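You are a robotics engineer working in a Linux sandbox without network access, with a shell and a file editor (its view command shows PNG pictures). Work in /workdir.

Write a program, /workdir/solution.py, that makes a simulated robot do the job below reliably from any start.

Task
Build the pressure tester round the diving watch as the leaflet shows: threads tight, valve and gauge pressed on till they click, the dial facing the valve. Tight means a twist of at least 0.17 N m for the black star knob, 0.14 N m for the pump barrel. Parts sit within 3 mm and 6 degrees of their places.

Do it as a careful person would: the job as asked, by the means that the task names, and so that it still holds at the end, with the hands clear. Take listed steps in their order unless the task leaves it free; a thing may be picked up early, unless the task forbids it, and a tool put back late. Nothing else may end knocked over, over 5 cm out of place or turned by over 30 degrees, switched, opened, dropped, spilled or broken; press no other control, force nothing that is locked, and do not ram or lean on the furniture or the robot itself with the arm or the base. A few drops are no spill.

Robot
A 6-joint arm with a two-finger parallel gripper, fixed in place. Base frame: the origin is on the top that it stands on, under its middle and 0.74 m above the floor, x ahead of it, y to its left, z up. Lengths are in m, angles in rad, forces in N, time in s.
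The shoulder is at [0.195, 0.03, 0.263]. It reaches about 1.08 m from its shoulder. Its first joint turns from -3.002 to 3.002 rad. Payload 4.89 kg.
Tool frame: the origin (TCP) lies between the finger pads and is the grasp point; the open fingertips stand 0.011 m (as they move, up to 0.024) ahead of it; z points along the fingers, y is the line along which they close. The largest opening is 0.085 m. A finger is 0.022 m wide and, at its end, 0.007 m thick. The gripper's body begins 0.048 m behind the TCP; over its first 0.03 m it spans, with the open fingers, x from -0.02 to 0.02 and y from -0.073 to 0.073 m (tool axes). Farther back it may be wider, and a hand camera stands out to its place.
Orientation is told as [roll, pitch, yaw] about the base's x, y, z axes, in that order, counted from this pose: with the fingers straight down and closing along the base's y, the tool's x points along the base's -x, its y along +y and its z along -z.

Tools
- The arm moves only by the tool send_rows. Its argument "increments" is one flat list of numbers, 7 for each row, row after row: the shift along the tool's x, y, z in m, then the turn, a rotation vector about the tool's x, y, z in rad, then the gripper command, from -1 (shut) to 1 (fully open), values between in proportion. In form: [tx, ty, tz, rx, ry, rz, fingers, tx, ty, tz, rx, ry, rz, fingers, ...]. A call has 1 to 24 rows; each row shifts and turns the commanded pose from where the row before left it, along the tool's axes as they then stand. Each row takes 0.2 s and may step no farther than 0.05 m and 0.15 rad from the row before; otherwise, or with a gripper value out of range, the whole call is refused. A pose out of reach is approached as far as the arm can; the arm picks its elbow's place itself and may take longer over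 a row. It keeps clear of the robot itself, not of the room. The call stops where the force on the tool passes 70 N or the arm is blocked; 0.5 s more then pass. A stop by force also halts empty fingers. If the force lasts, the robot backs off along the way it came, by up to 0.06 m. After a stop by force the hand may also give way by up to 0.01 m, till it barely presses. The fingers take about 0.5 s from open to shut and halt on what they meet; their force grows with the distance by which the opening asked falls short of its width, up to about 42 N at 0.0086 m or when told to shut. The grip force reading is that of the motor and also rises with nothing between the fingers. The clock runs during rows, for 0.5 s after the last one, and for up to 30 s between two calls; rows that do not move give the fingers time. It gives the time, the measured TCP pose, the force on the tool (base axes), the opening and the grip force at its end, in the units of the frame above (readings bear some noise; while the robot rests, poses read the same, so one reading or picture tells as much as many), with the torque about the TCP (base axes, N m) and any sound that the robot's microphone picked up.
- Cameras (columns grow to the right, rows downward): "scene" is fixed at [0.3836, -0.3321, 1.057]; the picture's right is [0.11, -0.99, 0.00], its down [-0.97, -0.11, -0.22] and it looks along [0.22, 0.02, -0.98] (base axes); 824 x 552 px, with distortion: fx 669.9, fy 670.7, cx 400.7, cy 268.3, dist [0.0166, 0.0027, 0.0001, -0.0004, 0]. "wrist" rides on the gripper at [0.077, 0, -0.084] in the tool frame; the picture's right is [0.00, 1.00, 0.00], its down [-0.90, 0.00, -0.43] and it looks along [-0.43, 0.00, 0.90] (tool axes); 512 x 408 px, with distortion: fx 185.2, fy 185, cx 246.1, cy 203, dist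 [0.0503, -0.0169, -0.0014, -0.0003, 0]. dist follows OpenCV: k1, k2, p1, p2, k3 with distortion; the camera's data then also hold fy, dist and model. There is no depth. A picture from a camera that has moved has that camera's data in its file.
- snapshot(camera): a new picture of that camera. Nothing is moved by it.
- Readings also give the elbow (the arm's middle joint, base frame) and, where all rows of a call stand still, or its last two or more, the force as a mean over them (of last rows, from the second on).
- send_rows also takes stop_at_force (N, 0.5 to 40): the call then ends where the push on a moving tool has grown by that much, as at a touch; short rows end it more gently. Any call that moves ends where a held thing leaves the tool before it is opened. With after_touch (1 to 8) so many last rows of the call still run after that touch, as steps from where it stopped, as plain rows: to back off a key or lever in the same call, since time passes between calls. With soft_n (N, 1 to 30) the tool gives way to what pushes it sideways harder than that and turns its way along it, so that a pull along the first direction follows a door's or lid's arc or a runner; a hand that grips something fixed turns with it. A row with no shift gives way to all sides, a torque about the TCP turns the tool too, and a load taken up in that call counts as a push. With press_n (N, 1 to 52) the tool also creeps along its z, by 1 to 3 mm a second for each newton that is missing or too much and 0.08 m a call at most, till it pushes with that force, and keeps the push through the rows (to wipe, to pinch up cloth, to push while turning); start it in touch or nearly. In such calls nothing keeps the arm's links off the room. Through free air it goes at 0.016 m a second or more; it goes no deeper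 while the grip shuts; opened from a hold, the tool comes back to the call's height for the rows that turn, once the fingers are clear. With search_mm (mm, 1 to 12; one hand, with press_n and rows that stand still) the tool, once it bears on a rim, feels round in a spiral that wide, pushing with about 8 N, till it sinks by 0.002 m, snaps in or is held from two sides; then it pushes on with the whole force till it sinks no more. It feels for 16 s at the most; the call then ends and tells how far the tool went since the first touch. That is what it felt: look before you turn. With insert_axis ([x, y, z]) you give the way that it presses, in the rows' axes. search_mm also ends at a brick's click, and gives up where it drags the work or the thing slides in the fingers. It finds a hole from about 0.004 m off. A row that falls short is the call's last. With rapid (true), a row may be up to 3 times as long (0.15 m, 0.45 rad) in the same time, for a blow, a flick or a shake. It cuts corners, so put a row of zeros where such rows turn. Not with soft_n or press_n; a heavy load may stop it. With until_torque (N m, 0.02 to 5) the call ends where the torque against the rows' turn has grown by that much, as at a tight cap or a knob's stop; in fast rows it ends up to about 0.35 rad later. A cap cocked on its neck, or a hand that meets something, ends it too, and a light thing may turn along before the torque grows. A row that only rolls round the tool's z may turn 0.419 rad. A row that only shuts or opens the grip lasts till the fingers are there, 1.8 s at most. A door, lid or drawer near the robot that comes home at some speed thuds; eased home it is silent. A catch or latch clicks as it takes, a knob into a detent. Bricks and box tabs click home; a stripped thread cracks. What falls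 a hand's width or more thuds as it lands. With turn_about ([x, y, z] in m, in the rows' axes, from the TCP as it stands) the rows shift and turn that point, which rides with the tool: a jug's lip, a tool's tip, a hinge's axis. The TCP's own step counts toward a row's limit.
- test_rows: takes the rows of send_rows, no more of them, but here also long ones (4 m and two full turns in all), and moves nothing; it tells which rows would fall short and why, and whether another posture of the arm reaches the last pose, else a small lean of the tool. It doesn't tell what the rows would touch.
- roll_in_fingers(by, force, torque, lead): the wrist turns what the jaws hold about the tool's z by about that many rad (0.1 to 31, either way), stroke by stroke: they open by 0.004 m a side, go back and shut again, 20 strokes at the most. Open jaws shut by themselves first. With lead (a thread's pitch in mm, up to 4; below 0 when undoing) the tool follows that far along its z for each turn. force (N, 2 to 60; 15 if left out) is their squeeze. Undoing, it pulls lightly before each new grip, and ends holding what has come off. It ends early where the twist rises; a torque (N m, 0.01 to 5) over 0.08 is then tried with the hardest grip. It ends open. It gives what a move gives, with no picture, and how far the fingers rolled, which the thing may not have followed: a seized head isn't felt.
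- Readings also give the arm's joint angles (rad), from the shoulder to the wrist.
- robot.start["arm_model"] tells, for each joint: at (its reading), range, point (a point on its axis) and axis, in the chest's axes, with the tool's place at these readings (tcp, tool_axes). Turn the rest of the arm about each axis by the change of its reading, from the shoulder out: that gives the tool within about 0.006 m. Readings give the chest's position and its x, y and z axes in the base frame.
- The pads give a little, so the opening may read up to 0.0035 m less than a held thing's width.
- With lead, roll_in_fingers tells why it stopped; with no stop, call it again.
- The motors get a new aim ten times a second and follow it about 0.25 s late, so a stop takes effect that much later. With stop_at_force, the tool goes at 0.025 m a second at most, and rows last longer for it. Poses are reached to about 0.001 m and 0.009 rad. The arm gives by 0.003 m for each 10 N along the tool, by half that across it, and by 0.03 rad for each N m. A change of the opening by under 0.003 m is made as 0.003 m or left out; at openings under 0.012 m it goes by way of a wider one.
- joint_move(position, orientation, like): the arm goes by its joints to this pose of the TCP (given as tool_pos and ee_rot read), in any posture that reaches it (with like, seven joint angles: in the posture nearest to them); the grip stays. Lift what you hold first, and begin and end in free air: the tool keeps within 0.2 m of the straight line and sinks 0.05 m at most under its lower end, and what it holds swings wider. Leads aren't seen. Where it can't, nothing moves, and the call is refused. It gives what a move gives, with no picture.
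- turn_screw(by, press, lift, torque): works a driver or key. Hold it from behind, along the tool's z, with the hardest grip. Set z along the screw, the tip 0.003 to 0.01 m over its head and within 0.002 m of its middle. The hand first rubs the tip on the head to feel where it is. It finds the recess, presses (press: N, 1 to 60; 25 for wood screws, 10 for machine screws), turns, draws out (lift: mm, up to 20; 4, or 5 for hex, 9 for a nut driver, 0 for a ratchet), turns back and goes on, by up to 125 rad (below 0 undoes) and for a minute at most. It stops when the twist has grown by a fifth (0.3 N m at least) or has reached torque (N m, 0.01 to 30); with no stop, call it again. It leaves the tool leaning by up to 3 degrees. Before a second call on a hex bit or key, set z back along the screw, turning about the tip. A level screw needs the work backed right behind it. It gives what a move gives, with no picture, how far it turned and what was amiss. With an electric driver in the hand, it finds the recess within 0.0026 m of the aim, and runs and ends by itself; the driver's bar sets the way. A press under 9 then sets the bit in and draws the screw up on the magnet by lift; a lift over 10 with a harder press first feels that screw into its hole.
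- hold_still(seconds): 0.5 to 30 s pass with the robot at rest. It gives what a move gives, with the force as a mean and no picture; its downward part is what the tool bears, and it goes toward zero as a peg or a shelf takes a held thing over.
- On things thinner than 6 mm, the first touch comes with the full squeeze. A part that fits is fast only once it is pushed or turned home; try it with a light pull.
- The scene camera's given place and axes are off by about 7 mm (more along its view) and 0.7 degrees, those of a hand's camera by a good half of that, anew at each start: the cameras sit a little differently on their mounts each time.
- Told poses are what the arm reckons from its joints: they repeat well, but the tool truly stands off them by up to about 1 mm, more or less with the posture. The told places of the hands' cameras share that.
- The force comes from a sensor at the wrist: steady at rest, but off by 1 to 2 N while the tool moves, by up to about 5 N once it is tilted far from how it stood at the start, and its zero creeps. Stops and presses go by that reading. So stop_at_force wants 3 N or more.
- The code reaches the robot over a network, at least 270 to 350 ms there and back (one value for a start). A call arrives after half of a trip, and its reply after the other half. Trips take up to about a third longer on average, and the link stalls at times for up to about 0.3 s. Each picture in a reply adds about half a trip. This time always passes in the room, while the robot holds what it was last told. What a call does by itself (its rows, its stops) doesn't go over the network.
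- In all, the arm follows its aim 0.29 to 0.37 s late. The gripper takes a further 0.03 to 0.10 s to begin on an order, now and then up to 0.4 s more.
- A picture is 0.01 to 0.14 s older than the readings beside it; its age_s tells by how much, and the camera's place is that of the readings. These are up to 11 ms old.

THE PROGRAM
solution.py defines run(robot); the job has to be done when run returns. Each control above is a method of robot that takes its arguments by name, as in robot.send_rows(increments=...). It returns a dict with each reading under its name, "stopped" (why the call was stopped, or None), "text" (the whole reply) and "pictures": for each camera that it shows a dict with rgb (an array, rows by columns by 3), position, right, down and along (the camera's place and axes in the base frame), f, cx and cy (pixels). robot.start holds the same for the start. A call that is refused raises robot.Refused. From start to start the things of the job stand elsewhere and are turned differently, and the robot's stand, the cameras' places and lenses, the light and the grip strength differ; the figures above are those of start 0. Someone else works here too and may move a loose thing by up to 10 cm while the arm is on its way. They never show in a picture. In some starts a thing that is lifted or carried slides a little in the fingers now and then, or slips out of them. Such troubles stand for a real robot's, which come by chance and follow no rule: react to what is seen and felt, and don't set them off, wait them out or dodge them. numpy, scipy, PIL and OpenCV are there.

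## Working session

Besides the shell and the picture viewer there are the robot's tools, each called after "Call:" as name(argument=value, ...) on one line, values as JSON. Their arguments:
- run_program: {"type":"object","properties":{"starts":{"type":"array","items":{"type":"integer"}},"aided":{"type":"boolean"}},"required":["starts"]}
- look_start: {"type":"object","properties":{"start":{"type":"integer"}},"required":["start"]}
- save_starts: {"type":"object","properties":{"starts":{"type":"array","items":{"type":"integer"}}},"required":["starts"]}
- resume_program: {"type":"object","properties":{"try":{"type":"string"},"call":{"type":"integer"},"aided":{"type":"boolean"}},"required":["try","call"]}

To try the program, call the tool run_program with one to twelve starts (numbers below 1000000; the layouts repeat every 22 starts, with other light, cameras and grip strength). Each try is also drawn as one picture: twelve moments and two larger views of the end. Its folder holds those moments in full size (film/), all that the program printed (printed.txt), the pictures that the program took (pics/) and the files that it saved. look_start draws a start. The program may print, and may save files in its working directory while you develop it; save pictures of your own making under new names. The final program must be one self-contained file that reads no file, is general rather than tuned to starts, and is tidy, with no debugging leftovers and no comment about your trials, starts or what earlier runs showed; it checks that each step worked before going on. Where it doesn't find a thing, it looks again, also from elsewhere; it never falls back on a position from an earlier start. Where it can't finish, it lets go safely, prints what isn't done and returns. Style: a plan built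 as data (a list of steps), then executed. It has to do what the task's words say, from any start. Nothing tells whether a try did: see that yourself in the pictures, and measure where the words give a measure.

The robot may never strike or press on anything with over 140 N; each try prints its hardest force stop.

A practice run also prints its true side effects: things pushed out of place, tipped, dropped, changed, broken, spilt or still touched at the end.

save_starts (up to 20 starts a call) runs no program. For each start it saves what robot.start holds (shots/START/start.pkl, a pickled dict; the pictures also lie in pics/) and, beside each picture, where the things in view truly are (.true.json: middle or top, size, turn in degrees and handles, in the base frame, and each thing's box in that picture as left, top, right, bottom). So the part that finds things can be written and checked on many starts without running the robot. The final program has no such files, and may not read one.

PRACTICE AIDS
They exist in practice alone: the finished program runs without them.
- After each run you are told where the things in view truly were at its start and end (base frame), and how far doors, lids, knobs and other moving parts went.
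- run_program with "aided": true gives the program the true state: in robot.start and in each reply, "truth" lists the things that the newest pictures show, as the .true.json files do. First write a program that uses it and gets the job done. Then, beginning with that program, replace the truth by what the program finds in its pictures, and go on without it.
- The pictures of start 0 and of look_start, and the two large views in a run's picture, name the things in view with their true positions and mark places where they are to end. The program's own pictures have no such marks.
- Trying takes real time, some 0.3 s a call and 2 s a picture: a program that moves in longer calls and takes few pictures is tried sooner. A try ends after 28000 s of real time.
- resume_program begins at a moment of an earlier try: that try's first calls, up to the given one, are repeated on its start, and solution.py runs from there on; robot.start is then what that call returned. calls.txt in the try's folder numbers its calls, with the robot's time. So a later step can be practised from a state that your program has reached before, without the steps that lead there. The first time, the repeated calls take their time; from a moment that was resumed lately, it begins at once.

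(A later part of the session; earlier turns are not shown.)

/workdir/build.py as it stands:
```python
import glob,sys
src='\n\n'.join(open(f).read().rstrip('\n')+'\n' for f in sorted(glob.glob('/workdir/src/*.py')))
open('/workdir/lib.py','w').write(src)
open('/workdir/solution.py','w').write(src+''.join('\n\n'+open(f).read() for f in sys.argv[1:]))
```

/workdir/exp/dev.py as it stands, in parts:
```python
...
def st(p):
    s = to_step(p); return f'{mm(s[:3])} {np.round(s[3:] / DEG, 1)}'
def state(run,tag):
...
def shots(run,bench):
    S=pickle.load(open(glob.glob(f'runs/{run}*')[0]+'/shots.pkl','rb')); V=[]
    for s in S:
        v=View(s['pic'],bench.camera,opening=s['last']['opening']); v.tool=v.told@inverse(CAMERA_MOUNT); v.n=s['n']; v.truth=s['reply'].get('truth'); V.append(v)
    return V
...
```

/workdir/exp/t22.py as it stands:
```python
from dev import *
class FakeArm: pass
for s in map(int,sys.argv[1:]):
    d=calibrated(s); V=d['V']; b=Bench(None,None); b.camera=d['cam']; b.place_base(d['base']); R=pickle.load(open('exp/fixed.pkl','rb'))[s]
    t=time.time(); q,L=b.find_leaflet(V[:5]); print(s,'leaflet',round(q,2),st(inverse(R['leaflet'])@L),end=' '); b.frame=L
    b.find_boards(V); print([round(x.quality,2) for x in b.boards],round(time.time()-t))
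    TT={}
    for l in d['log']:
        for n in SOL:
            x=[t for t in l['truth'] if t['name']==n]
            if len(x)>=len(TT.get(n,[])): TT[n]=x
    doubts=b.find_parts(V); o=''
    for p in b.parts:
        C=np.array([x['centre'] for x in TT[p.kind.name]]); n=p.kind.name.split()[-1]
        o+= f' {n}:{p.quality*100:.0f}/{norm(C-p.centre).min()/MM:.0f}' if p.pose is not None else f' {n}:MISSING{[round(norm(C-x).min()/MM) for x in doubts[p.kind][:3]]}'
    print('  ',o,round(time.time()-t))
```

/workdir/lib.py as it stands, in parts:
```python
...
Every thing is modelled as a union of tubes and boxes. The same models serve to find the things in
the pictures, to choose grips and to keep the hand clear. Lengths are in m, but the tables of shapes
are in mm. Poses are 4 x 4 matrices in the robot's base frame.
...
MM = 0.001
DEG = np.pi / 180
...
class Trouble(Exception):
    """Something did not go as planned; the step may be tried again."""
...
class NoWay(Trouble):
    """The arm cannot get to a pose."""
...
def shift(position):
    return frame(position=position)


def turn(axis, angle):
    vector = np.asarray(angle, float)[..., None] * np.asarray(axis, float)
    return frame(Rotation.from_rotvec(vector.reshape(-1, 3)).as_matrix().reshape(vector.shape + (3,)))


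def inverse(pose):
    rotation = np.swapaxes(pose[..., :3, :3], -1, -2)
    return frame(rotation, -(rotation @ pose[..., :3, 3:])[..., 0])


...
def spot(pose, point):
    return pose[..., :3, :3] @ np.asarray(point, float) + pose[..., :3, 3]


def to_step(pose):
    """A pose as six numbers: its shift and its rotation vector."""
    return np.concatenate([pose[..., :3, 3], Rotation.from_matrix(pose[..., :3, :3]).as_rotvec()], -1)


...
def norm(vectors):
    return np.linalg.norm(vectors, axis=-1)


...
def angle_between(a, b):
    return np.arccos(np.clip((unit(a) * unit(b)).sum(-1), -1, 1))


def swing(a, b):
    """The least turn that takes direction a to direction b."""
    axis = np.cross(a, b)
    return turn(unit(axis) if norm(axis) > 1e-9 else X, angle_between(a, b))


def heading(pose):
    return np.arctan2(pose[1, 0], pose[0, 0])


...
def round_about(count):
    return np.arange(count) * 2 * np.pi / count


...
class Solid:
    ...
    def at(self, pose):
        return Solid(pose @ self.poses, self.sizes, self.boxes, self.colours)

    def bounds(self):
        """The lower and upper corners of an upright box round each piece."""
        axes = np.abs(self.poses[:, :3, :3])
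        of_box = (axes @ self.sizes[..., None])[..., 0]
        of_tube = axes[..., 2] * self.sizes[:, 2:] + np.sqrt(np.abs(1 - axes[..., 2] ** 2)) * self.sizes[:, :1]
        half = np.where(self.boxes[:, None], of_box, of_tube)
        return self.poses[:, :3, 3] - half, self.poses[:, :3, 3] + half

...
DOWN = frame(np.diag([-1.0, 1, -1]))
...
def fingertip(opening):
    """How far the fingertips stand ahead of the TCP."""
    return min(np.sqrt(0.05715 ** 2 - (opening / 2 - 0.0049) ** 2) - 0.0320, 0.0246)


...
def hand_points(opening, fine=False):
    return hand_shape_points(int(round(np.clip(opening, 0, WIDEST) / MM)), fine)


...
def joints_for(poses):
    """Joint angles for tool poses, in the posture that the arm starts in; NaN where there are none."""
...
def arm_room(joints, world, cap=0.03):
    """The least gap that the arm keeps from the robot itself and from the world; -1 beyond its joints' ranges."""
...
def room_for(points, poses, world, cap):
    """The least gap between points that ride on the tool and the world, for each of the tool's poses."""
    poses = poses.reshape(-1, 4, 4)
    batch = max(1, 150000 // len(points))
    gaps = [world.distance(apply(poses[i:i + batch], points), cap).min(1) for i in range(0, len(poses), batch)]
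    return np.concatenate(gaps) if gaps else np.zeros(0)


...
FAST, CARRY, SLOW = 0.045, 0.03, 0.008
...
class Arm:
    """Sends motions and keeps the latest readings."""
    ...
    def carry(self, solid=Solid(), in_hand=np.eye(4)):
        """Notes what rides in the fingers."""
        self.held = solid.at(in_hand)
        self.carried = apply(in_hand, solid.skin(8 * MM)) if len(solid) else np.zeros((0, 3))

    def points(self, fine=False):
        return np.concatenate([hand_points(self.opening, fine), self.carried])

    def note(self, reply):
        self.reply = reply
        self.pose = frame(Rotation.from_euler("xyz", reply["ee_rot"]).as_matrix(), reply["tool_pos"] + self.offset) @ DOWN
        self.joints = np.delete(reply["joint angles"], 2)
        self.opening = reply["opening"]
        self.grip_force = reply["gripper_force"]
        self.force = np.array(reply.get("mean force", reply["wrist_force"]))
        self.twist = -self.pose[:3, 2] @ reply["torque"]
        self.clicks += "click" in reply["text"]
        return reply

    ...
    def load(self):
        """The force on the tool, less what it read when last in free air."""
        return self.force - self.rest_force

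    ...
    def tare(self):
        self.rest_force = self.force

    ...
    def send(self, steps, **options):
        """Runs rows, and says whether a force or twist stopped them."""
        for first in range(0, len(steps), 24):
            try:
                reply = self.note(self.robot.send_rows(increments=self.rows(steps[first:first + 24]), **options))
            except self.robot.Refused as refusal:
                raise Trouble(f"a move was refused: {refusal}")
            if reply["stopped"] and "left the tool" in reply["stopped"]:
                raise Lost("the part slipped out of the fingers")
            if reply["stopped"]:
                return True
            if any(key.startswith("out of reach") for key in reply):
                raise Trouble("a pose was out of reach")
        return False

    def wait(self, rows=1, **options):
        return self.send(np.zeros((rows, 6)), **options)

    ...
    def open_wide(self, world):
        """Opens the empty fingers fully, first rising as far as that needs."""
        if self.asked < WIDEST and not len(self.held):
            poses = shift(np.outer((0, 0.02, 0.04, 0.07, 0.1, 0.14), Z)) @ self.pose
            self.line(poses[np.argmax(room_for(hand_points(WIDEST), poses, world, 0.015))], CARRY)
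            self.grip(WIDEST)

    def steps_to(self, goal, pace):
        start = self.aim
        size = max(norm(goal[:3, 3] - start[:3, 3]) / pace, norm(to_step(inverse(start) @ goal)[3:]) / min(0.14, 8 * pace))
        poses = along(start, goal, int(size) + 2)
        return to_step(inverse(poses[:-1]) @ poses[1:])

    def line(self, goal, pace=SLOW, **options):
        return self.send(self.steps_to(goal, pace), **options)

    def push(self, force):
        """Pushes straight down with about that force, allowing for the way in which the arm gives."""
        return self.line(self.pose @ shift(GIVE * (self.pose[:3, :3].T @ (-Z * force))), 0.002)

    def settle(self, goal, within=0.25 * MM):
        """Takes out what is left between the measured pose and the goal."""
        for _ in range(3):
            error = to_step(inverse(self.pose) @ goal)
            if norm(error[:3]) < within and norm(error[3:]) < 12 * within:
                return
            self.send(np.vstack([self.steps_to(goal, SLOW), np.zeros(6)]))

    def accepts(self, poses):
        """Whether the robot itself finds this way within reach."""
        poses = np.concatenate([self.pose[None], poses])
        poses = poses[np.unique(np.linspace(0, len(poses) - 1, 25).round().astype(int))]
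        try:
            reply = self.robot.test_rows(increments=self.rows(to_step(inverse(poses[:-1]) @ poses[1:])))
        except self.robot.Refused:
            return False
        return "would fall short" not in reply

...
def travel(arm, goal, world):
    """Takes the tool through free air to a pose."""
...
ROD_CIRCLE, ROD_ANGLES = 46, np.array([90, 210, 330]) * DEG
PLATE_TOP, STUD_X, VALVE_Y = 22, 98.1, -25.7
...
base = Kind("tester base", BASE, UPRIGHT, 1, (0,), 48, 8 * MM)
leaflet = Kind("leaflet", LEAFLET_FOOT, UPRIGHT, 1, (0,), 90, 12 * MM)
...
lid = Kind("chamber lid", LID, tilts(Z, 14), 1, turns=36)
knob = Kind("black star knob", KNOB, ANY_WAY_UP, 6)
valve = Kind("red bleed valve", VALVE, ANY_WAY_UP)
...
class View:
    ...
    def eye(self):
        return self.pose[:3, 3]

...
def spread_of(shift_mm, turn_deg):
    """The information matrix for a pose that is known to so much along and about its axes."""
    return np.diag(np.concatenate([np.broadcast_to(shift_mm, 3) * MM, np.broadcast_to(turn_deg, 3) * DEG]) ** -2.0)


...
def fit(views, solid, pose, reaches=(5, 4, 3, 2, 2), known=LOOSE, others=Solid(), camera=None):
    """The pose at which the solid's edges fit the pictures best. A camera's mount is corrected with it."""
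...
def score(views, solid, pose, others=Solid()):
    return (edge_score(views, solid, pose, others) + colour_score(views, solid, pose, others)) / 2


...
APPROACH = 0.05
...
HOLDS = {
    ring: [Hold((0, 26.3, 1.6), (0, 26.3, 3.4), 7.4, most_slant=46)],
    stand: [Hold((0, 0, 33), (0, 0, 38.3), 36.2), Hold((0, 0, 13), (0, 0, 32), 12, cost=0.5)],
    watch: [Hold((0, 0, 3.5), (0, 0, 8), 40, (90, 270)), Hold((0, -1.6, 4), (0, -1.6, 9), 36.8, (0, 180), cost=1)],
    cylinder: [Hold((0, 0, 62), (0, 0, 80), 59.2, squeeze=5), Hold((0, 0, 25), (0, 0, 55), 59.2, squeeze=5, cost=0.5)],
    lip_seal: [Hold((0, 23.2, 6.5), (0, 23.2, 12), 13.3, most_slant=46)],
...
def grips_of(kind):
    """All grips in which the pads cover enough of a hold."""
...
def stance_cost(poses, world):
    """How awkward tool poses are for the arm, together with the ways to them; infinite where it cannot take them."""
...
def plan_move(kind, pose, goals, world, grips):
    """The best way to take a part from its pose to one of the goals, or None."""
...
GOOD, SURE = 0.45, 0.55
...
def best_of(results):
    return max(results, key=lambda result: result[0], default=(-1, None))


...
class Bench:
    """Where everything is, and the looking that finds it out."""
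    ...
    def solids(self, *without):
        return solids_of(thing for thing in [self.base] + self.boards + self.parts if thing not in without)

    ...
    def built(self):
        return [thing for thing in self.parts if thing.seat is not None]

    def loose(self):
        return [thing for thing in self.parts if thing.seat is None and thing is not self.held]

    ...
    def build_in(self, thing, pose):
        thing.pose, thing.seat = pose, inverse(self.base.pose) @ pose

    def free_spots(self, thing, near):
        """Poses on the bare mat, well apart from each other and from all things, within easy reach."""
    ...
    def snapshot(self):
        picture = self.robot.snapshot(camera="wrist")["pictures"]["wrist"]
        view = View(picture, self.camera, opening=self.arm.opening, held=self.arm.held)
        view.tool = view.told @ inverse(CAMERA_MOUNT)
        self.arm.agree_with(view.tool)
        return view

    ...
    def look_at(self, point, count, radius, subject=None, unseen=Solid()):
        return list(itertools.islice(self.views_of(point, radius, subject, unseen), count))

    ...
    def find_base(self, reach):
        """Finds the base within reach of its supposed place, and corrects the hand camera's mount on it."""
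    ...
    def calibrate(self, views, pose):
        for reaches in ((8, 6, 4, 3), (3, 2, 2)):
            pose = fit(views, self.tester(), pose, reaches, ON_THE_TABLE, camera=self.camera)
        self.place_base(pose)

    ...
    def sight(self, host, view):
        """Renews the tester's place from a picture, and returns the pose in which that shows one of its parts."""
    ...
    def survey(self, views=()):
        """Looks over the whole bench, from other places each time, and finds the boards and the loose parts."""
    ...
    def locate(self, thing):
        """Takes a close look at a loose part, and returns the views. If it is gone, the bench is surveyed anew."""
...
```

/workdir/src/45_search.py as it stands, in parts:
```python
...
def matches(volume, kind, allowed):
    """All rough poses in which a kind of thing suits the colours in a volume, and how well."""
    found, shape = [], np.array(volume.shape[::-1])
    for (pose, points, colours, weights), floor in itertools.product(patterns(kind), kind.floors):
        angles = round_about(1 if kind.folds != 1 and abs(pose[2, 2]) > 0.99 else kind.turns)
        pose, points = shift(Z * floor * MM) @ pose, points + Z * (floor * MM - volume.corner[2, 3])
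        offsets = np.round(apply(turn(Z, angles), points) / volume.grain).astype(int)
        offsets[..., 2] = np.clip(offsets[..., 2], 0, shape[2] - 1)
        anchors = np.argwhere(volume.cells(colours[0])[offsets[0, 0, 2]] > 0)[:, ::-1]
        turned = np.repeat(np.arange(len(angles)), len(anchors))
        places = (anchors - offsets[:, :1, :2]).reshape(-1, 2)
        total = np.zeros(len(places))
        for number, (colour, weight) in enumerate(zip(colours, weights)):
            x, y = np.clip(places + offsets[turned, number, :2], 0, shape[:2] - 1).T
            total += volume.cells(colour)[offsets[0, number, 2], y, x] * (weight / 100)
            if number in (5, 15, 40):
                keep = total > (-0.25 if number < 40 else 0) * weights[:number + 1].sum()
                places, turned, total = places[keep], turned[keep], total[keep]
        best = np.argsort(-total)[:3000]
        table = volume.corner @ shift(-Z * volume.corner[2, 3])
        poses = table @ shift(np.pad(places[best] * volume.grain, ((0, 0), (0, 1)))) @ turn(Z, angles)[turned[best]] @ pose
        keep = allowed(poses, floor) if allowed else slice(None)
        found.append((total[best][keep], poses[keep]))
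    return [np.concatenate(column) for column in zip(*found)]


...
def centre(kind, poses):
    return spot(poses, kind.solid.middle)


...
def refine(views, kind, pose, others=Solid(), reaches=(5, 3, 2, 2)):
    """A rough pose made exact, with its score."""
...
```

```bash
cd /workdir && python3 - <<'E'
def sub(f,a,b,n=1):
    s=open(f).read(); assert s.count(a)>=1,(f,a); open(f,'w').write(s.replace(a,b,n))
sub('src/45_search.py','best = np.argsort(-total)[:3000]','best = total > 0')
E
cat > src/60_handling.py <<'E'
# ---------------------------------------------------------------- taking, carrying and putting down

AS_GRIPPED = spread_of(0.1, 0.15)
SLID = spread_of((3, 0.5, 3), (1, 6, 1))
TOUCH = 5
RESTS = [Z, Y, (0, 0.94, 0.34), (0, -0.94, 0.34)]


def resting(kind, up):
    """The pose in which a part rests on the origin with a direction up. The ring may be let go a little higher."""
    pose = swing(np.array(up), Z) @ shift(-kind.solid.middle)
    return shift(Z * ((kind is ring) * 0.003 - kind.solid.at(pose).bounds()[0][:, 2].min())) @ pose


class Hand:
    """Handles the parts, and knows how the held one sits in the fingers."""

    def __init__(self, arm, bench):
        self.arm, self.bench = arm, bench
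        self.move = self.gripped = self.in_hand = None

    def tool_for(self, pose):
        return pose @ inverse(self.in_hand)

    def fetch(self, thing, goals, is_screwed):
        """Takes a part so that it can go to one of the goals. If need be, it is first put down another way up."""
        bench, kind = self.bench, thing.kind
        grips = [grip for grip in grips_of(kind) if grip.hold is HOLDS[kind][0] and (grip.is_square or not is_screwed)]
        for _ in range(4):
            views = bench.locate(thing)
            world = bench.world(thing)
            move = plan_move(kind, thing.pose, bench.base.pose @ goals, world, grips)
            if move:
                return self.take(thing, move, views)
            spots = bench.free_spots(thing, thing.centre)
            rests = (spot @ turn(Z, round_about(24)) @ resting(kind, up) for up in RESTS for spot in spots)
            move = next(filter(None, (plan_move(kind, thing.pose, rest, world, grips_of(kind)) for rest in rests)), None)
            if not move:
                break
            self.take(thing, move, views)
            self.put_down(move.goal)
        raise Trouble(f"no grip on the {kind.name} was found")

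    def take(self, thing, move, views):
        arm, bench, kind = self.arm, self.bench, thing.kind
        arm.grip(move.opening)
        travel(arm, thing.pose @ move.on_part @ shift(-Z * APPROACH), bench.world())
        view, others = bench.snapshot(), bench.solids(thing)
        self.last_look = score([view], kind.solid, thing.pose, others)
        if self.last_look < 0.6 * GOOD:
            raise Trouble(f"the {kind.name} has been moved")
        pose = refine(views + [view], kind, thing.pose, others, (2, 2))[1]
        thing.pose = pose if kind.folds == 1 else shift(centre(kind, pose) - thing.centre) @ thing.pose
        self.reach_for(thing.pose @ move.on_part, move, bench.world(thing))
        arm.grip(move.grip.width - move.grip.hold.squeeze * MM)
        if not -0.006 < arm.opening - move.grip.width < 0.003 or arm.grip_force < 3:
            arm.grip(move.opening)
            self.back_off(-arm.pose[:3, 2])
            raise Trouble(f"the fingers did not shut on the {kind.name} as they should")
        self.move, self.gripped = move, inverse(move.on_part)
        bench.held, thing.pose = thing, None
        arm.carry(kind.solid, self.gripped)
        arm.send(np.vstack([arm.steps_to(shift(Z * 0.012) @ arm.pose, 0.004), np.tile(np.append(0.01 * arm.pose[2, :3], (0, 0, 0)), (4, 1))]))
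        arm.tare()
        self.look()

    def reach_for(self, grasp, move, world):
        """Brings the open fingers round a part. Where they end next to the ground, they feel for it."""
        arm = self.arm
        arm.line(grasp @ shift(-Z * 0.02))
        arm.settle(grasp @ shift(-Z * 0.02))
        if arm.line(grasp @ shift(-Z * 0.003), stop_at_force=TOUCH):
            arm.line(grasp @ shift(-Z * APPROACH))
            raise Trouble("the fingers met something on their way to a part")
        advance = fingertip(move.grip.width) - fingertip(move.opening)
        is_low = room_for(hand_points(move.grip.width, True), shift(-Z * 0.0015) @ grasp, world, 0.003)[0] < 0
        if arm.line(grasp @ shift(Z * is_low * (advance + 0.003)), MM, stop_at_force=3):
            arm.line(arm.pose @ shift(-Z * (advance + 0.0005)))
        elif is_low:
            arm.line(grasp)

    def look(self):
        """A picture, from which the held part's place in the fingers is renewed."""
        solid = self.bench.held.kind.solid
        self.arm.carry()
        view, held = self.bench.snapshot(), solid.at(self.gripped)
        poses = [fit([view], held, view.tool, (2, 2), AS_GRIPPED), fit([view], held, view.tool, (6, 4, 3, 2, 2), SLID)]
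        self.quality = scores = [score([view], held, pose) for pose in poses]
        has_slid = scores[1] > scores[0] + 0.04
        self.in_hand = inverse(view.tool) @ poses[int(has_slid)] @ self.gripped
        if has_slid:
            self.gripped = self.in_hand
        self.arm.carry(solid, self.in_hand)
        view.held = self.arm.held
        return view

    def put_down(self, goal):
        arm = self.arm
        travel(arm, shift(Z * 0.03) @ self.tool_for(goal), self.bench.world())
        self.look()
        tool = self.tool_for(goal)
        arm.line(shift(Z * 0.004) @ tool)
        arm.settle(shift(Z * 0.004) @ tool)
        arm.tare()
        arm.line(shift(-Z * 0.005) @ tool, MM, stop_at_force=3)
        self.let_go()

    def put_aside(self):
        """Puts the held part down on the mat, the way up that it is held."""
        bench, arm, thing = self.bench, self.arm, self.bench.held
        self.back_off()
        rest = resting(thing.kind, (arm.pose @ self.in_hand)[2, :3])
        goals = np.concatenate([spot @ turn(Z, round_about(24)) @ rest for spot in bench.free_spots(thing, arm.pose[:3, 3])])
        self.put_down(goals[np.argmin(stance_cost(self.tool_for(goals), bench.world()))])

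    def bring(self, host, seat, entry):
        """Carries the part to just above where it meets a host, and returns the tool's pose for its seat there."""
        arm, bench = self.arm, self.bench
        heights = np.arange(entry + 0.01, 0.25, 0.01)
        above = shift(np.outer(heights, Z)) @ self.tool_for(host.pose @ seat)
        tight = room_for(arm.points(), above, bench.world(), 0.02) < 0.015
        if norm((arm.pose - above[0])[:2, 3]) > 0.005:
            travel(arm, above[np.flatnonzero(tight).max(initial=-1) + 1], bench.world())
        for height in (entry + 0.004, entry + 0.002):
            pose = bench.sight(host, self.look()) @ seat
            tool = self.tool_for(pose)
            arm.line(shift(Z * (arm.pose[2, 3] - tool[2, 3])) @ tool)
            if arm.line(shift(Z * height) @ tool, stop_at_force=2 * TOUCH):
                raise Trouble(f"the {bench.held.kind.name} met something on its way down")
        arm.settle(shift(Z * height) @ tool)
        arm.tare()
        return tool

    def forget(self):
        thing, self.bench.held = self.bench.held, None
        self.arm.carry()
        return thing

    def let_go(self):
        arm = self.arm
        if norm(arm.load) > 3:
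            arm.line(arm.pose)
        self.forget().pose = arm.pose @ self.in_hand
        arm.grip(self.move.release, arm.steps_to(shift(Z * 0.008) @ arm.pose, 0.004))
        self.back_off()

    def back_off(self, way_out=Z):
        poses = shift(np.outer(np.arange(0.02, 0.16, 0.01), way_out)) @ self.arm.pose
        room = room_for(self.arm.points(), poses, self.bench.world(), 0.02)
        self.arm.line(poses[np.argmax(room)], 0.015)

    def poise(self, poses, opening, *without):
        """Brings the empty hand straight down to just above the roomiest of some poses, and returns that one."""
        arm, world = self.arm, self.bench.world()
        gaps = room_for(hand_points(opening, True), shift(Z * 0.004) @ poses, self.bench.world(*without), 0.006)
        costs = stance_cost(poses, world) + 2 * MM / np.maximum(gaps, 1e-5)
        if costs.min() > 20:
            raise NoWay("no room for the hand")
        pose = poses[np.argmin(costs)]
        arm.grip(opening)
        ways = shift(np.outer(np.arange(0.02, 0.16, 0.01), Z)) @ pose
        travel(arm, ways[np.argmax(room_for(hand_points(opening), ways, world, 0.02))], world)
        arm.line(shift(Z * 0.02) @ pose)
        arm.settle(shift(Z * 0.02) @ pose)
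        arm.tare()
        return pose
E
cat > src/65_screwing.py <<'E'
# ---------------------------------------------------------------- screwing

PITCH = 1 * MM
PLAY = 0.007


class Screwing:
    """Turns a part on its thread, stroke by stroke. The hand stands round the part, along its axis."""

    def __init__(self, hand, thing, on_part):
        self.arm, self.bench, self.thing, self.on_part = hand.arm, hand.bench, thing, on_part
        self.width = HOLDS[thing.kind][0].width * MM

    def sweep(self):
        """How far the wrist may roll back and forth from here."""
        arm, world, angles = self.arm, self.bench.world(self.thing), np.arange(-60, 61) * 0.1
        poses = self.squared() @ turn(Z, angles)
        free = (np.abs(arm.joints[5] + angles) < 2.95) & (arm_room(joints_for(poses), world) > 0.008)
        free[free] = room_for(hand_points(self.width + PLAY, True), poses[free], world, 0.005) > 0.0015
        free[60] = True
        return angles[np.flatnonzero(~free[:60]).max(initial=-1) + 1], angles[59 + np.append(np.flatnonzero(~free[60:]), 61)[0]]

    def squared(self):
        """The pose next to the tool's own that lies on the part's axis."""
        pose = self.thing.pose @ self.on_part
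        return pose @ turn(Z, heading(inverse(pose) @ self.arm.pose))

    def rolls(self, angle, pace=0.4):
        count = int(abs(angle) / pace) + 1
        return np.tile([0, 0, 0, 0, 0, angle / count], (count, 1))

    def sink(self, depth):
        self.thing.pose = shift(-Z * depth) @ self.thing.pose

    def start(self):
        """The first stroke, with the grip in which the part came, and about its axis whatever the tool's."""
        arm, angle = self.arm, self.sweep()[1]
        axis = inverse(arm.pose) @ self.thing.pose
        if norm(to_step(inverse(arm.pose) @ self.squared())[[0, 1, 3, 4]] * (20, 20, 1, 1)) < 0.02:
            steps = self.rolls(angle)
        else:
            steps = np.tile(to_step(axis @ turn(Z, -0.14) @ inverse(axis)), (int(angle / 0.14) + 1, 1))
        arm.send(steps, until_torque=0.12)
        self.sink(angle / (2 * np.pi) * PITCH)

    def stroke(self, most, pace, torque):
        """Goes back with open fingers, shuts them and turns. Says how far, and whether the twist ended that."""
        arm = self.arm
        arm.grip(self.width + PLAY, arm.steps_to(self.squared(), SLOW))
        back, forth = self.sweep()
        angle = min(most, forth - back)
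        arm.send(self.rolls(min(0, forth - angle)))
        arm.settle(self.squared(), 0.5 * MM)
        self.rest_twist, before = arm.twist, arm.joints[5]
        stopped = arm.grip(self.width - 0.009, np.vstack([(0, 0, 0.0006, 0, 0, 0), self.rolls(angle, pace)]), until_torque=torque)
        self.sink((arm.joints[5] - before) / (2 * np.pi) * PITCH)
        return arm.joints[5] - before, stopped

    def measure(self, seat):
        """Renews the part's pose from a picture, and returns its height over its seat on the base."""
        bench, solid = self.bench, self.thing.kind.solid
        self.arm.grip(self.width + PLAY)
        view, others = bench.snapshot(), bench.solids(self.thing)
        home = bench.sight(bench.base, view) @ seat
        height = (inverse(home) @ self.thing.pose)[2, 3]
        starts = [home @ shift(Z * (height + more)) @ turn(Z, angle) for more in (0, 0.0015)
                  for angle in np.arange(4 if self.thing.kind.folds else 1) * 15 * DEG]
        poses = [fit([view], solid, pose, (3, 2, 2), spread_of((0.03, 0.03, 2), (0.02, 0.02, 8)), others) for pose in starts]
        self.quality, pose = best_of((score([view], solid, pose, others), pose) for pose in poses)
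        height = (inverse(home) @ pose)[2, 3]
        self.thing.pose = bench.base.pose @ seat @ shift(Z * height)
        return height

    def run_down(self, seat, until):
        """Screws the part down till it is that much short of its seat, or till it bears."""
        height = self.measure(seat)
        for _ in range(8):
            angle, stopped = min(height - until, 0.003) / PITCH * 2 * np.pi, False
            if angle < 2.5:
                return
            while angle > 0.5 and not stopped:
                turned, stopped = self.stroke(angle, 0.4, 0.1)
                angle -= max(turned, 0.3)
            height = self.measure(seat)
            if stopped and height < until + 0.0015:
                return
        raise Trouble(f"the {self.thing.kind.name} does not go down its thread")

    def tighten(self, torque):
        """Turns the part till the twist stays at the torque."""
        arm = self.arm
        for _ in range(14):
            self.stroke(5, 0.12, 0.7 * torque)
            room, twists = self.sweep()[1], [0]
            while room > 0.1 and (len(twists) < 3 or min(twists[-2:]) > 0.4 * torque):
                angle = np.clip((torque - twists[-1]) * 3, 0.04, 0.2) if len(twists) > 1 else 0.05
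                arm.send(self.rolls(angle, 0.1))
                room -= angle
                twists.append(arm.twist - self.rest_twist)
                if np.mean(twists[-2:]) > torque:
                    return arm.grip(self.width + PLAY)
        raise Trouble(f"the {self.thing.kind.name} does not get tight")
E
cat > src/70_job.py <<'E'
# ---------------------------------------------------------------- the job

ATTEMPTS = 5
SPINS = turn(Z, round_about(24))


@dataclass
class Step:
    """One step of the leaflet. Its place is the part's seat on its host; the other lengths are heights over that seat."""
    text: str
    action: str
    kind: Kind
    host: Kind
    place: tuple
    entry: float = 0
    stops_at: float = 0
    effort: float = 0

    @property
    def seat(self):
        return shift(np.array(self.place) * MM)


class Job:
    """Carries out steps. Each of them checks its result, and raises Trouble if that is not as it should be."""

    def __init__(self, robot):
        self.arm = Arm(robot)
        self.bench = Bench(robot, self.arm)
        self.hand = Hand(self.arm, self.bench)
        self.placed = {}

    def carry_out(self, step):
        for attempt in range(ATTEMPTS):
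            try:
                if attempt:
                    self.recover(trouble, attempt)
                return getattr(self, step.action)(step)
            except Trouble as caught:
                trouble = caught
                print(f"{step.text}: {trouble}")
        raise trouble

    def recover(self, trouble, attempt):
        """Gets back to a state from which the step can begin anew."""
        hand, bench = self.hand, self.bench
        if isinstance(trouble, Lost) and bench.held:
            hand.forget()
        hand.back_off()
        if isinstance(trouble, Moved):
            bench.find_base(0.1)
        elif bench.held and attempt % 2 == 0:
            hand.put_aside()

    def get_bearings(self, _):
        self.bench.get_bearings()

    def host_of(self, step):
        return self.bench.base if step.host is base else next(thing for thing in self.bench.built() if thing.kind is step.host)

    def seat_on_base(self, step):
        return step.seat if step.host is base else self.host_of(step).seat @ step.seat

    def part_for(self, step):
        """The part that the step has begun with, or else the nearest one of its kind."""
        key = (step.kind, step.place)
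        if key not in self.placed:
            spare = [thing for thing in self.bench.parts if thing.kind is step.kind and thing not in self.placed.values()]
            self.placed[key] = min(spare, key=lambda thing: 9 if thing.pose is None else norm(thing.centre - self.bench.base.centre))
        return self.placed[key]

    def insert(self, step, is_screwed=False):
        """Fetches the part and lowers it onto its seat till it stops. Returns the tool's pose for that seat."""
        arm, hand, thing, host = self.arm, self.hand, self.part_for(step), self.host_of(step)
        short = shift(Z * step.stops_at * MM)
        if thing is not self.bench.held:
            thing.seat = None
            hand.fetch(thing, self.seat_on_base(step) @ short @ (SPINS[:1] if step.kind.folds == 1 else SPINS), is_screwed)
            self.spin = turn(Z, heading(inverse(host.pose) @ hand.move.goal)) if step.kind.folds != 1 else np.eye(4)
        tool = hand.bring(host, step.seat @ self.spin, step.entry * MM)
        arm.line(shift(-Z * 0.003) @ tool, MM if step.entry < 30 else 0.002, stop_at_force=TOUCH)
        if step.kind is not ring and self.height_over(tool) > max(step.stops_at + 2, step.entry - 2.5) * MM:
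            arm.wait(3, press_n=10, search_mm=3, insert_axis=(-arm.pose[2, :3]).tolist())
            arm.line(shift(Z * (-0.003 - self.height_over(tool))) @ arm.pose, 0.002, stop_at_force=3)
            if self.height_over(tool) > max(step.stops_at + 2, step.entry - 2.5) * MM:
                raise Trouble(f"the {step.kind.name} does not go in")
        return tool

    def height_over(self, tool):
        return self.arm.pose[2, 3] - tool[2, 3]

    def inspect(self, step):
        """Looks at a part that has been let go. Returns how far it is aside, above and askew of its seat."""
        bench, thing = self.bench, self.part_for(step)
        kind, home = step.kind, bench.base.pose @ self.seat_on_base(step)
        views = bench.look_at(centre(kind, home), 2, 0.03, thing)
        bench.calibrate(views, bench.base.pose)
        home = bench.base.pose @ self.seat_on_base(step)
        poses = [home, thing.pose, shift(Z * 0.003) @ home]
        self.quality, thing.pose = best_of(refine(views, kind, pose, bench.solids(thing)) for pose in poses)
        local = inverse(home) @ thing.pose
        askew = norm(to_step(local)[3:]) if kind.folds == 1 else angle_between(local[:3, 2], Z)
        offset = centre(kind, local) - kind.solid.middle
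        return norm(offset[:2]), offset[2], askew

    def accept(self, step):
        """Counts the part as built in, if it sits on its seat."""
        thing = self.part_for(step)
        aside, above, askew = self.inspect(step)
        if self.quality < 0.25 or aside > 0.0027 or abs(above) > 0.0025 or askew > 5 * DEG:
            raise Trouble(f"the {step.kind.name} does not sit right")
        self.bench.build_in(thing, thing.pose)

    def press_from_above(self, thing, poses, opening, force):
        arm = self.arm
        pose = self.hand.poise(poses @ shift(-Z * fingertip(opening)), opening, thing)
        arm.line(shift(Z * 0.004) @ pose, stop_at_force=TOUCH)
        arm.line(shift(-Z * 0.012) @ pose, MM, stop_at_force=TOUCH)
        arm.wait(6, press_n=force)
        self.hand.back_off()

    # ------------------------------------------------------------ the actions

    def lay_ring(self, step):
        """Lets the ring go just over the boss, and presses it down round that where it hangs."""
        bench, thing = self.bench, self.part_for(step)
        self.insert(step)
        self.hand.let_go()
        for _ in range(3):
            aside, above, askew = self.inspect(step)
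            if self.quality < 0.25 or aside > 0.004:
                break
            if above < 0.0015 and askew < 3 * DEG:
                break
            poses = bench.base.pose @ step.seat @ turn(Z, np.arange(6) * 60 * DEG) @ shift(Z * 0.01) @ DOWN
            slopes = np.abs(poses[:, :3, 1] @ thing.pose[:3, 2])
            self.press_from_above(thing, poses[slopes > 0.95 * slopes.max()], 0.053, 14)
        if self.quality < 0.25 or aside > 0.004 or above > 0.006:
            raise Trouble("the ring does not lie round the boss")
        bench.build_in(thing, bench.base.pose @ step.seat)

    def set_on(self, step):
        tool = self.insert(step)
        if step.effort:
            self.arm.push(step.effort)
        if self.height_over(tool) > 0.004:
            raise Trouble(f"the {step.kind.name} does not go home")
        self.hand.let_go()
        if step.kind is cylinder:
            self.inspect(step)
            return self.bench.build_in(self.part_for(step), self.bench.base.pose @ step.seat)
        self.accept(step)

    def press_on(self, step):
        """Pushes the part on, harder and harder, till it clicks: first as it is held, then with the fingertips."""
        arm, thing, clicks = self.arm, self.part_for(step), self.arm.clicks
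        tool = self.insert(step)
        for force in (12, 20, 28, 36, 44, 50):
            if arm.clicks == clicks:
                arm.push(force)
        self.hand.let_go()
        for force in (40, 52):
            if arm.clicks == clicks:
                self.inspect(step)
                top = step.kind.solid.bounds()[1][:, 2].max()
                self.press_from_above(thing, shift(spot(thing.pose, Z * top)) @ SPINS @ DOWN, 0, force)
        self.accept(step)
        if arm.clicks == clicks:
            print("no click")

    def screw_on(self, step):
        """Sets the part on its thread and runs it down till it is nearly home."""
        hand, bench, thing = self.hand, self.bench, self.part_for(step)
        if thing.seat is None:
            tool = self.insert(step, is_screwed=True)
            self.on_part = hand.move.on_part
            hand.forget().pose = shift(Z * self.height_over(tool)) @ tool @ hand.in_hand
            screwing = Screwing(hand, thing, self.on_part)
            screwing.start()
        else:
            screwing = self.take_hold(thing)
        screwing.run_down(step.seat, 0.0008)
        bench.build_in(thing, thing.pose)
        hand.back_off()

    def take_hold(self, thing):
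        """Brings the open fingers round a part that is on its thread."""
        grip = min((grip for grip in grips_of(thing.kind) if grip.is_square), key=lambda grip: grip.cost + abs(grip.pose[2, 3]))
        pose = self.hand.poise(thing.pose @ SPINS @ grip.pose, grip.width + PLAY, thing)
        self.bench.sight(self.bench.base, self.bench.snapshot())
        screwing = Screwing(self.hand, thing, grip.pose)
        if self.arm.line(screwing.squared(), stop_at_force=TOUCH):
            raise Trouble(f"the fingers met something on their way to the {thing.kind.name}")
        return screwing

    def tighten(self, step):
        thing = self.part_for(step)
        screwing = self.take_hold(thing)
        screwing.tighten(step.effort)
        height = screwing.measure(step.seat)
        self.bench.build_in(thing, thing.pose)
        self.hand.back_off()
        if abs(height) > 0.003:
            raise Trouble(f"the {step.kind.name} is tight short of its seat")

    def check_lid(self, step):
        self.accept(step)

    def stand_clear(self):
        """Puts down what is still held, and lifts the hand away."""
        if self.bench.held:
            self.hand.put_aside()
        self.hand.back_off()
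        self.arm.open_wide(self.bench.world())
        self.arm.line(shift(Z * max(0.01, min(0.08, 0.33 - self.arm.pose[2, 3]))) @ self.arm.pose, CARRY)


KNOB_PLACES = [(ROD_CIRCLE * np.cos(angle), ROD_CIRCLE * np.sin(angle), 122) for angle in ROD_ANGLES]
PLAN = [
    Step("find the tester and its parts", "get_bearings", base, base, (0, 0, 0)),
    Step("lay the black ring round the boss", "lay_ring", ring, base, (0, 0, PLATE_TOP), entry=14, stops_at=10),
    Step("set the stand into the boss", "set_on", stand, base, (0, 0, 24.5), entry=9),
    Step("lay the watch on the stand", "set_on", watch, base, (0, 0, 60.3), entry=3),
    Step("set the cylinder on the black ring", "set_on", cylinder, base, (0, 0, 27), entry=6, effort=12),
    Step("set the lip seal into the cylinder", "set_on", lip_seal, base, (0, 0, 101.2), entry=6),
    Step("lower the lid over the rods", "set_on", lid, base, (0, 0, 113), entry=20, effort=12),
    *[Step(f"run knob {number} down its rod", "screw_on", knob, base, place, entry=11, stops_at=5)
      for number, place in enumerate(KNOB_PLACES, 1)],
    *[Step(f"tighten knob {number}", "tighten", knob, base, KNOB_PLACES[number - 1], effort=torque)
      for number, torque in ((3, 0.2), (2, 0.25), (1, 0.25), (3, 0.25), (2, 0.24))],
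    Step("check that the lid is level", "check_lid", lid, base, (0, 0, 113)),
    Step("press the valve on", "press_on", valve, lid, (0, VALVE_Y, 12), entry=7.5, stops_at=3),
    Step("press the gauge on, its dial facing the valve", "press_on", gauge, lid, (0, 0, 25), entry=9, stops_at=3),
    Step("screw the pump barrel onto its stud", "screw_on", barrel, base, (STUD_X, 0, 25.4), entry=8, stops_at=5),
    Step("tighten the pump barrel", "tighten", barrel, base, (STUD_X, 0, 25.4), effort=0.21),
    Step("slide the plunger into the barrel", "set_on", plunger, barrel, (0, 0, 24), entry=68, effort=15),
]


def run(robot):
    job, left = Job(robot), list(PLAN)
    try:
        while left:
            job.carry_out(left[0])
            left.pop(0)
    except Trouble:
        print("Not done:", "; ".join(step.text for step in left))
    try:
        job.stand_clear()
    except Trouble as trouble:
        print("The hand could not be lifted clear:", trouble)
E
python3 build.py && python3 -c "import lib"; export OMP_NUM_THREADS=1 OPENBLAS_NUM_THREADS=1; (python3 exp/t22.py 0 1 2 > /tmp/a.txt 2>&1 &  python3 exp/t22.py 3 4 5 > /tmp/b.txt 2>&1; wait); cat /tmp/a.txt /tmp/b.txt | sed 's/np.float64//g'; python3 - <<'E'
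import pickle
s=pickle.load(open('/workdir/shots/0/start.pkl','rb')); print(s['text'][:1500])
S=pickle.load(open('/workdir/runs/016_start12/shots.pkl','rb')); print(S[5]['reply']['text'][:300]); print(S[5]['last'].keys())
E
```

```text
0 leaflet 0.62 [ 0.3  2.4 -1.4] [ 0.  -0.1 -0.4] [(0.72), (0.61), (0.77), (0.66)] 7
    ring:76/2 stand:69/1 watch:59/3 cylinder:63/1 seal:81/1 lid:64/1 knob:79/1 knob:79/1 knob:66/1 valve:61/1 gauge:76/1 barrel:77/1 plunger:MISSING[349, 223, 361] 40
1 leaflet 0.6 [ 0.2  1.1 -1. ] [-0.  -0.   0.1] [(0.72), (0.62), (0.61), (0.67)] 7
    ring:76/2 stand:81/2 watch:61/1 cylinder:64/1 seal:84/1 lid:67/2 knob:78/1 knob:78/1 knob:76/1 valve:50/1 gauge:76/2 barrel:81/2 plunger:MISSING[3, 38, 131] 32
2 leaflet 0.63 [ 0.4  2.3 -1.4] [ 0.  -0.1 -0.1] [(0.77), (0.66), (0.5), (0.71)] 7
    ring:71/1 stand:75/2 watch:58/2 cylinder:MISSING[9, 16, 448] seal:83/0 lid:72/2 knob:71/2 knob:66/1 knob:65/2 valve:51/15 gauge:63/2 barrel:72/1 plunger:MISSING[72, 5, 39] 42
3 leaflet 0.52 [ 0.3  1.3 -1.1] [ 0.  -0.1  0.1] [(0.69), (0.74), (0.64), (0.73)] 7
    ring:73/1 stand:71/1 watch:63/1 cylinder:MISSING[5, 19, 523] seal:81/2 lid:70/2 knob:80/1 knob:78/1 knob:75/2 valve:69/3 gauge:78/2 barrel:74/2 plunger:60/2 35
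4 leaflet 0.57 [-50.    1.7  -0.9] [ 0.  -0.1  0.1] [(0.67), (0.66), (0.62), (0.7)] 7
    ring:72/2 stand:57/2 watch:71/3 cylinder:MISSING[9, 418, 397] seal:75/1 lid:70/1 knob:80/1 knob:76/1 knob:73/1 valve:65/2 gauge:75/1 barrel:74/1 plunger:MISSING[4, 23, 858] 31
5 leaflet 0.63 [ 0.3  1.  -0.9] [-0.  -0.   0.1] [(0.75), (0.7), (0.81), (0.77)] 7
    ring:75/2 stand:72/2 watch:70/4 cylinder:51/6 seal:76/1 lid:70/2 knob:79/1 knob:78/2 knob:76/1 valve:75/2 gauge:82/1 barrel:82/1 plunger:MISSING[7, 483, 466] 36
clock: 0.0
tool_pos: [0.3169, -0.5375, 0.2988]
ee_rot: [-0.002, 0.0, 0.001]
wrist_force: [0.0, 0.0, 0.0]
torque: [0.0, 0.0, 0.0]
opening: 0.0853
gripper_force: 0.1
joint angles: [-1.353, 0.265, 0.0, 1.651, 1.916, 1.571, -1.354]
elbow: [0.091, -0.1069, 0.6731]
chest position: [0.0, 0.0001, 0.263]
chest axes: [[1.0, 0.0, 0.0], [0.0, 1.0, 0.0], [0.0, 0.0, 1.0]]
taken
dict_keys(['stopped', 'clock', 'tool_pos', 'ee_rot', 'wrist_force', 'torque', 'opening', 'gripper_force', 'joint angles', 'elbow', "joints allow a turn about the tool's z of", 'chest position', 'chest axes', 'truth'])
```

```bash
cd /workdir && df -h /workdir | tail -1; du -sh runs; ls runs/016_start12 runs/016_start12/pics | head -20; cp exp/devhook.py exp/devhook_v1.py; cat > exp/devhook.py <<'E'
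import os, pickle, time, sys, io
np.set_printoptions(precision=2, suppress=True, linewidth=220)
LOG = open('log.txt', 'w')
START = int(os.getcwd().split('start')[-1]) if 'start' in os.getcwd() else -1
def log(*a): print(*a, file=LOG, flush=True)
_print = print
def print(*a, **k):
    _print(*a, **k)
    if 'file' not in k: _print('PRINT', *a, file=LOG, flush=True)
def mm(v): return np.round(np.array(v) / MM, 1)
def st(p):
    s = to_step(p); return f'{mm(s[:3])} {np.round(s[3:] / DEG, 1)}'
def short(kind): return kind.name.split()[-1]

class Spy:
    """logs every call"""
    def __init__(self, robot):
        self._r, self.start, self.Refused, self.n, self.truth, self.shots, self.job = robot, robot.start, robot.Refused, 0, {}, [], None
        self.see(robot.start); self.last = {a: b for a, b in robot.start.items() if a not in ('pictures', 'text')}
    def see(self, r):
        T = r.get('truth') or []
        for name in {t['name'] for t in T}:
            x = [t for t in T if t['name'] == name]
            held = self.job and self.job.bench.held and self.job.bench.held.kind.name == name
            if name in self.truth and name != 'black star knob' and len(x) == 1 and name in KINDS and not held:
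                d = norm(np.subtract(x[0]['centre'], self.truth[name][0]['centre']))
                if d > 0.006: log('  SHIFTED', name, round(d / MM), 'tilt', self.truth[name][0]['tilt'], '->', x[0]['tilt'], 'z', x[0]['centre'][2])
            old = [o for o in self.truth.get(name, []) if name == 'black star knob' and len(x) < 3 and all(norm(np.subtract(o['centre'], t['centre'])) > 0.01 for t in x)]
            self.truth[name] = (x + old)[:3]
    def __getattr__(self, name):
        f = getattr(self._r, name)
        def call(**k):
            r = f(**k); self.n += 1; self.see(r)
            o = {a: b for a, b in k.items() if a not in ('increments', 'insert_axis')}
            rows = len(k.get('increments', [])) // 7
            if name == 'snapshot':
                self.shots.append(dict(n=self.n, cam=k['camera'], pic={a: b for a, b in r['pictures'][k['camera']].items() if a != 'rgb'}, truth=r.get('truth'), opening=self.last['opening']))
                log(self.n, 'snap', len(self.shots) - 1)
            elif name != 'test_rows':
                self.last = {a: b for a, b in r.items() if a not in ('pictures', 'text')}
                known = ('text','pictures','clock','tool_pos','ee_rot','wrist_force','torque','opening','gripper_force','joint angles','elbow','chest position','chest axes','truth','stopped','mean force',"joints allow a turn about the tool's z of")
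                log(self.n, name[:4], rows, o or '', f"t{r['clock']:.0f}", mm(r['tool_pos']), 'F', np.array(r['wrist_force']), 'T', r['torque'], 'o', mm(r['opening']), r['gripper_force'], (r['stopped'] or '')[:45], {a: b for a, b in r.items() if a not in known and not a.startswith('stopped')} or '')
            return r
        return call

KINDS = {k.name: k for k in (ring, stand, watch, cylinder, lip_seal, lid, knob, valve, gauge, barrel, plunger, base, leaflet, seal_board, pump_board, knob_board, gear_board)}
class Saver(pickle.Pickler):
    def persistent_id(self, o):
        if isinstance(o, type) and globals().get(o.__name__) is o: return ('cls', o.__name__)
        if isinstance(o, Kind): return ('kind', o.name)
        if isinstance(o, Spy): return ('robot',)
        if isinstance(o, Hold): return next(('hold', k.name, h.index(o)) for k, h in HOLDS.items() if o in h)
def load_job(path, robot):
    class Loader(pickle.Unpickler):
        def persistent_load(self, p):
            return globals()[p[1]] if p[0] == 'cls' else KINDS[p[1]] if p[0] == 'kind' else robot if p[0] == 'robot' else HOLDS[KINDS[p[1]]][p[2]]
    return Loader(open(path, 'rb')).load()
def save_job(job, number):
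    job.arm.reply = {a: b for a, b in job.arm.reply.items() if a != 'pictures'}
    Saver(open(f'job_{number}.pkl', 'wb')).dump((job.arm.robot.n, job))
    pickle.dump(job.arm.robot.shots, open('shots.pkl', 'wb'))

def nearest_truth(robot, thing):
    return min(robot.truth.get(thing.kind.name, [None]), key=lambda t: t and norm(thing.centre - t['centre']))
def err(robot, thing):
    t = thing.pose is not None and nearest_truth(robot, thing)
    return f"err {mm(thing.centre - t['centre'])} tilt {angle_between(thing.pose[:3, 2], Z) / DEG:.1f} true {t['tilt']}" if t else ''
def traced(cls, name, after):
    f = getattr(cls, name)
    def g(self, *a, **k):
        log('>', name); r = f(self, *a, **k); after(self, r, *a); return r
    setattr(cls, name, g)
def _surveyed(s, r, *a):
    o = ''
    for p in s.loose():
        t = p.pose is not None and nearest_truth(s.robot, p)
        o += f" {short(p.kind)}:" + ('MISSING' if p.pose is None else f"{getattr(p, 'quality', 0) * 100:.0f}" + (f"/{norm(p.centre - t['centre']) / MM:.0f}" if t else ''))
    log('SURVEY leaflet', round(s.leaflet_quality, 2), 'boards', [round(float(b.quality), 2) for b in s.boards], 'mount', st(s.camera.error), o)
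traced(Bench, 'survey', _surveyed)
traced(Bench, 'locate', lambda s, r, t: log('located', short(t.kind), round(t.quality, 2), mm(t.centre), err(s.robot, t)))
traced(Hand, 'look', lambda s, r: log('in hand', st(s.in_hand @ s.move.on_part), np.round(s.quality, 2)))
traced(Hand, 'reach_for', lambda s, r, g, *a: log('reached', round(s.last_look, 2), st(inverse(g) @ s.arm.pose)))
traced(Bench, 'sight', lambda s, r, h, v: log('host seen', round(s.sight_quality, 2), st(inverse(h.pose) @ r), mm(s.base.pose[:2, 3]), round(heading(s.base.pose) / DEG, 1)))
traced(Job, 'insert', lambda s, r, *a: log('inserted', mm(s.height_over(r)), s.arm.load))
traced(Arm, 'push', lambda s, r, f: log('pushed', f, mm(s.pose[:3, 3]), s.load, s.clicks))
traced(Job, 'inspect', lambda s, r, p: log('inspected', round(s.quality, 2), mm(r[:2]), round(r[2] / DEG, 1), err(s.arm.robot, s.part_for(p))))
traced(Screwing, 'measure', lambda s, r, *a: log('height', mm(r), round(s.quality, 2), err(s.arm.robot, s.thing)))
traced(Screwing, 'stroke', lambda s, r, *a: log('stroke', round(r[0], 1), r[1]))
traced(Screwing, 'tighten', lambda s, r, *a: log('tightened'))
_plan = plan_move
def plan_move(kind, pose, goals, world, grips):
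    t = time.process_time(); m = _plan(kind, pose, goals, world, grips)
    log('plan', round(time.process_time() - t, 1), m and f"lean {m.grip.lean / DEG:.0f} hold {HOLDS[kind].index(m.grip.hold)} at {mm(m.grip.pose[:3, 3])} cost {m.grip.cost:.2f} open {mm(m.opening)} {mm(m.release)} tilts {[round(angle_between((p @ m.on_part)[:3, 2], -Z) / DEG) for p in (pose, m.goal)]}")
    return m

RESUME, choose = None, lambda plan: plan
def run(robot):
    robot = Spy(robot); plan, first = choose(list(PLAN)), 0
    if RESUME:
        first = RESUME[1]; robot.n, job = load_job(f'/workdir/runs/{RESUME[0]}/job_{first}.pkl', robot); job.arm.note(robot.start)
    else:
        job = Job(robot)
    robot.job = job
    try:
        for number, step in list(enumerate(plan))[first:]:
            save_job(job, number); log('=====', number, step.text, 'call', robot.n, 't', robot.last['clock'])
            job.carry_out(step)
        log('===== END', robot.last['clock'])
    except Exception:
        import traceback; log(traceback.format_exc()[-1500:])
    finally:
        save_job(job, 99)
    job.stand_clear()
E
cat > exp/e4.py <<'E'
from dataclasses import replace
def choose(plan):
    if START % 2 == 0: return plan
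    return [plan[0], replace(plan[4], place=(0, 0, 22)), replace(plan[6], place=(0, 0, 102))] + plan[-5:]
E
cat > lg <<'E'
#!/bin/bash
# compact log: drops plain moves
grep -vE '^[0-9]+ snap|^> |^[0-9]+ send [0-9]+  t.* o [0-9.]+ [0-9.]+  $' runs/$1/log.txt | cut -c1-${2:-200}
E
cat > lq <<'E'
#!/bin/bash
# very compact log: no moves at all
grep -vE '^[0-9]+ (snap|send)|^> |^stroke|^host seen' runs/$1/log.txt | cut -c1-${2:-200}
E
chmod +x lq; python3 build.py exp/devhook.py exp/e4.py
```

```text
/dev/vda        252G  2.3G   79G   3% /
744M	runs
runs/016_start12:
calls.txt
film
film.png
log.txt
pics
printed.txt
shots.pkl
solution.py
state_knobs.pkl
state_tight.pkl

runs/016_start12/pics:
1117_wrist.json
1117_wrist.png
1172_wrist.json
1172_wrist.png
1190_wrist.json
1190_wrist.png
1196_wrist.json
```

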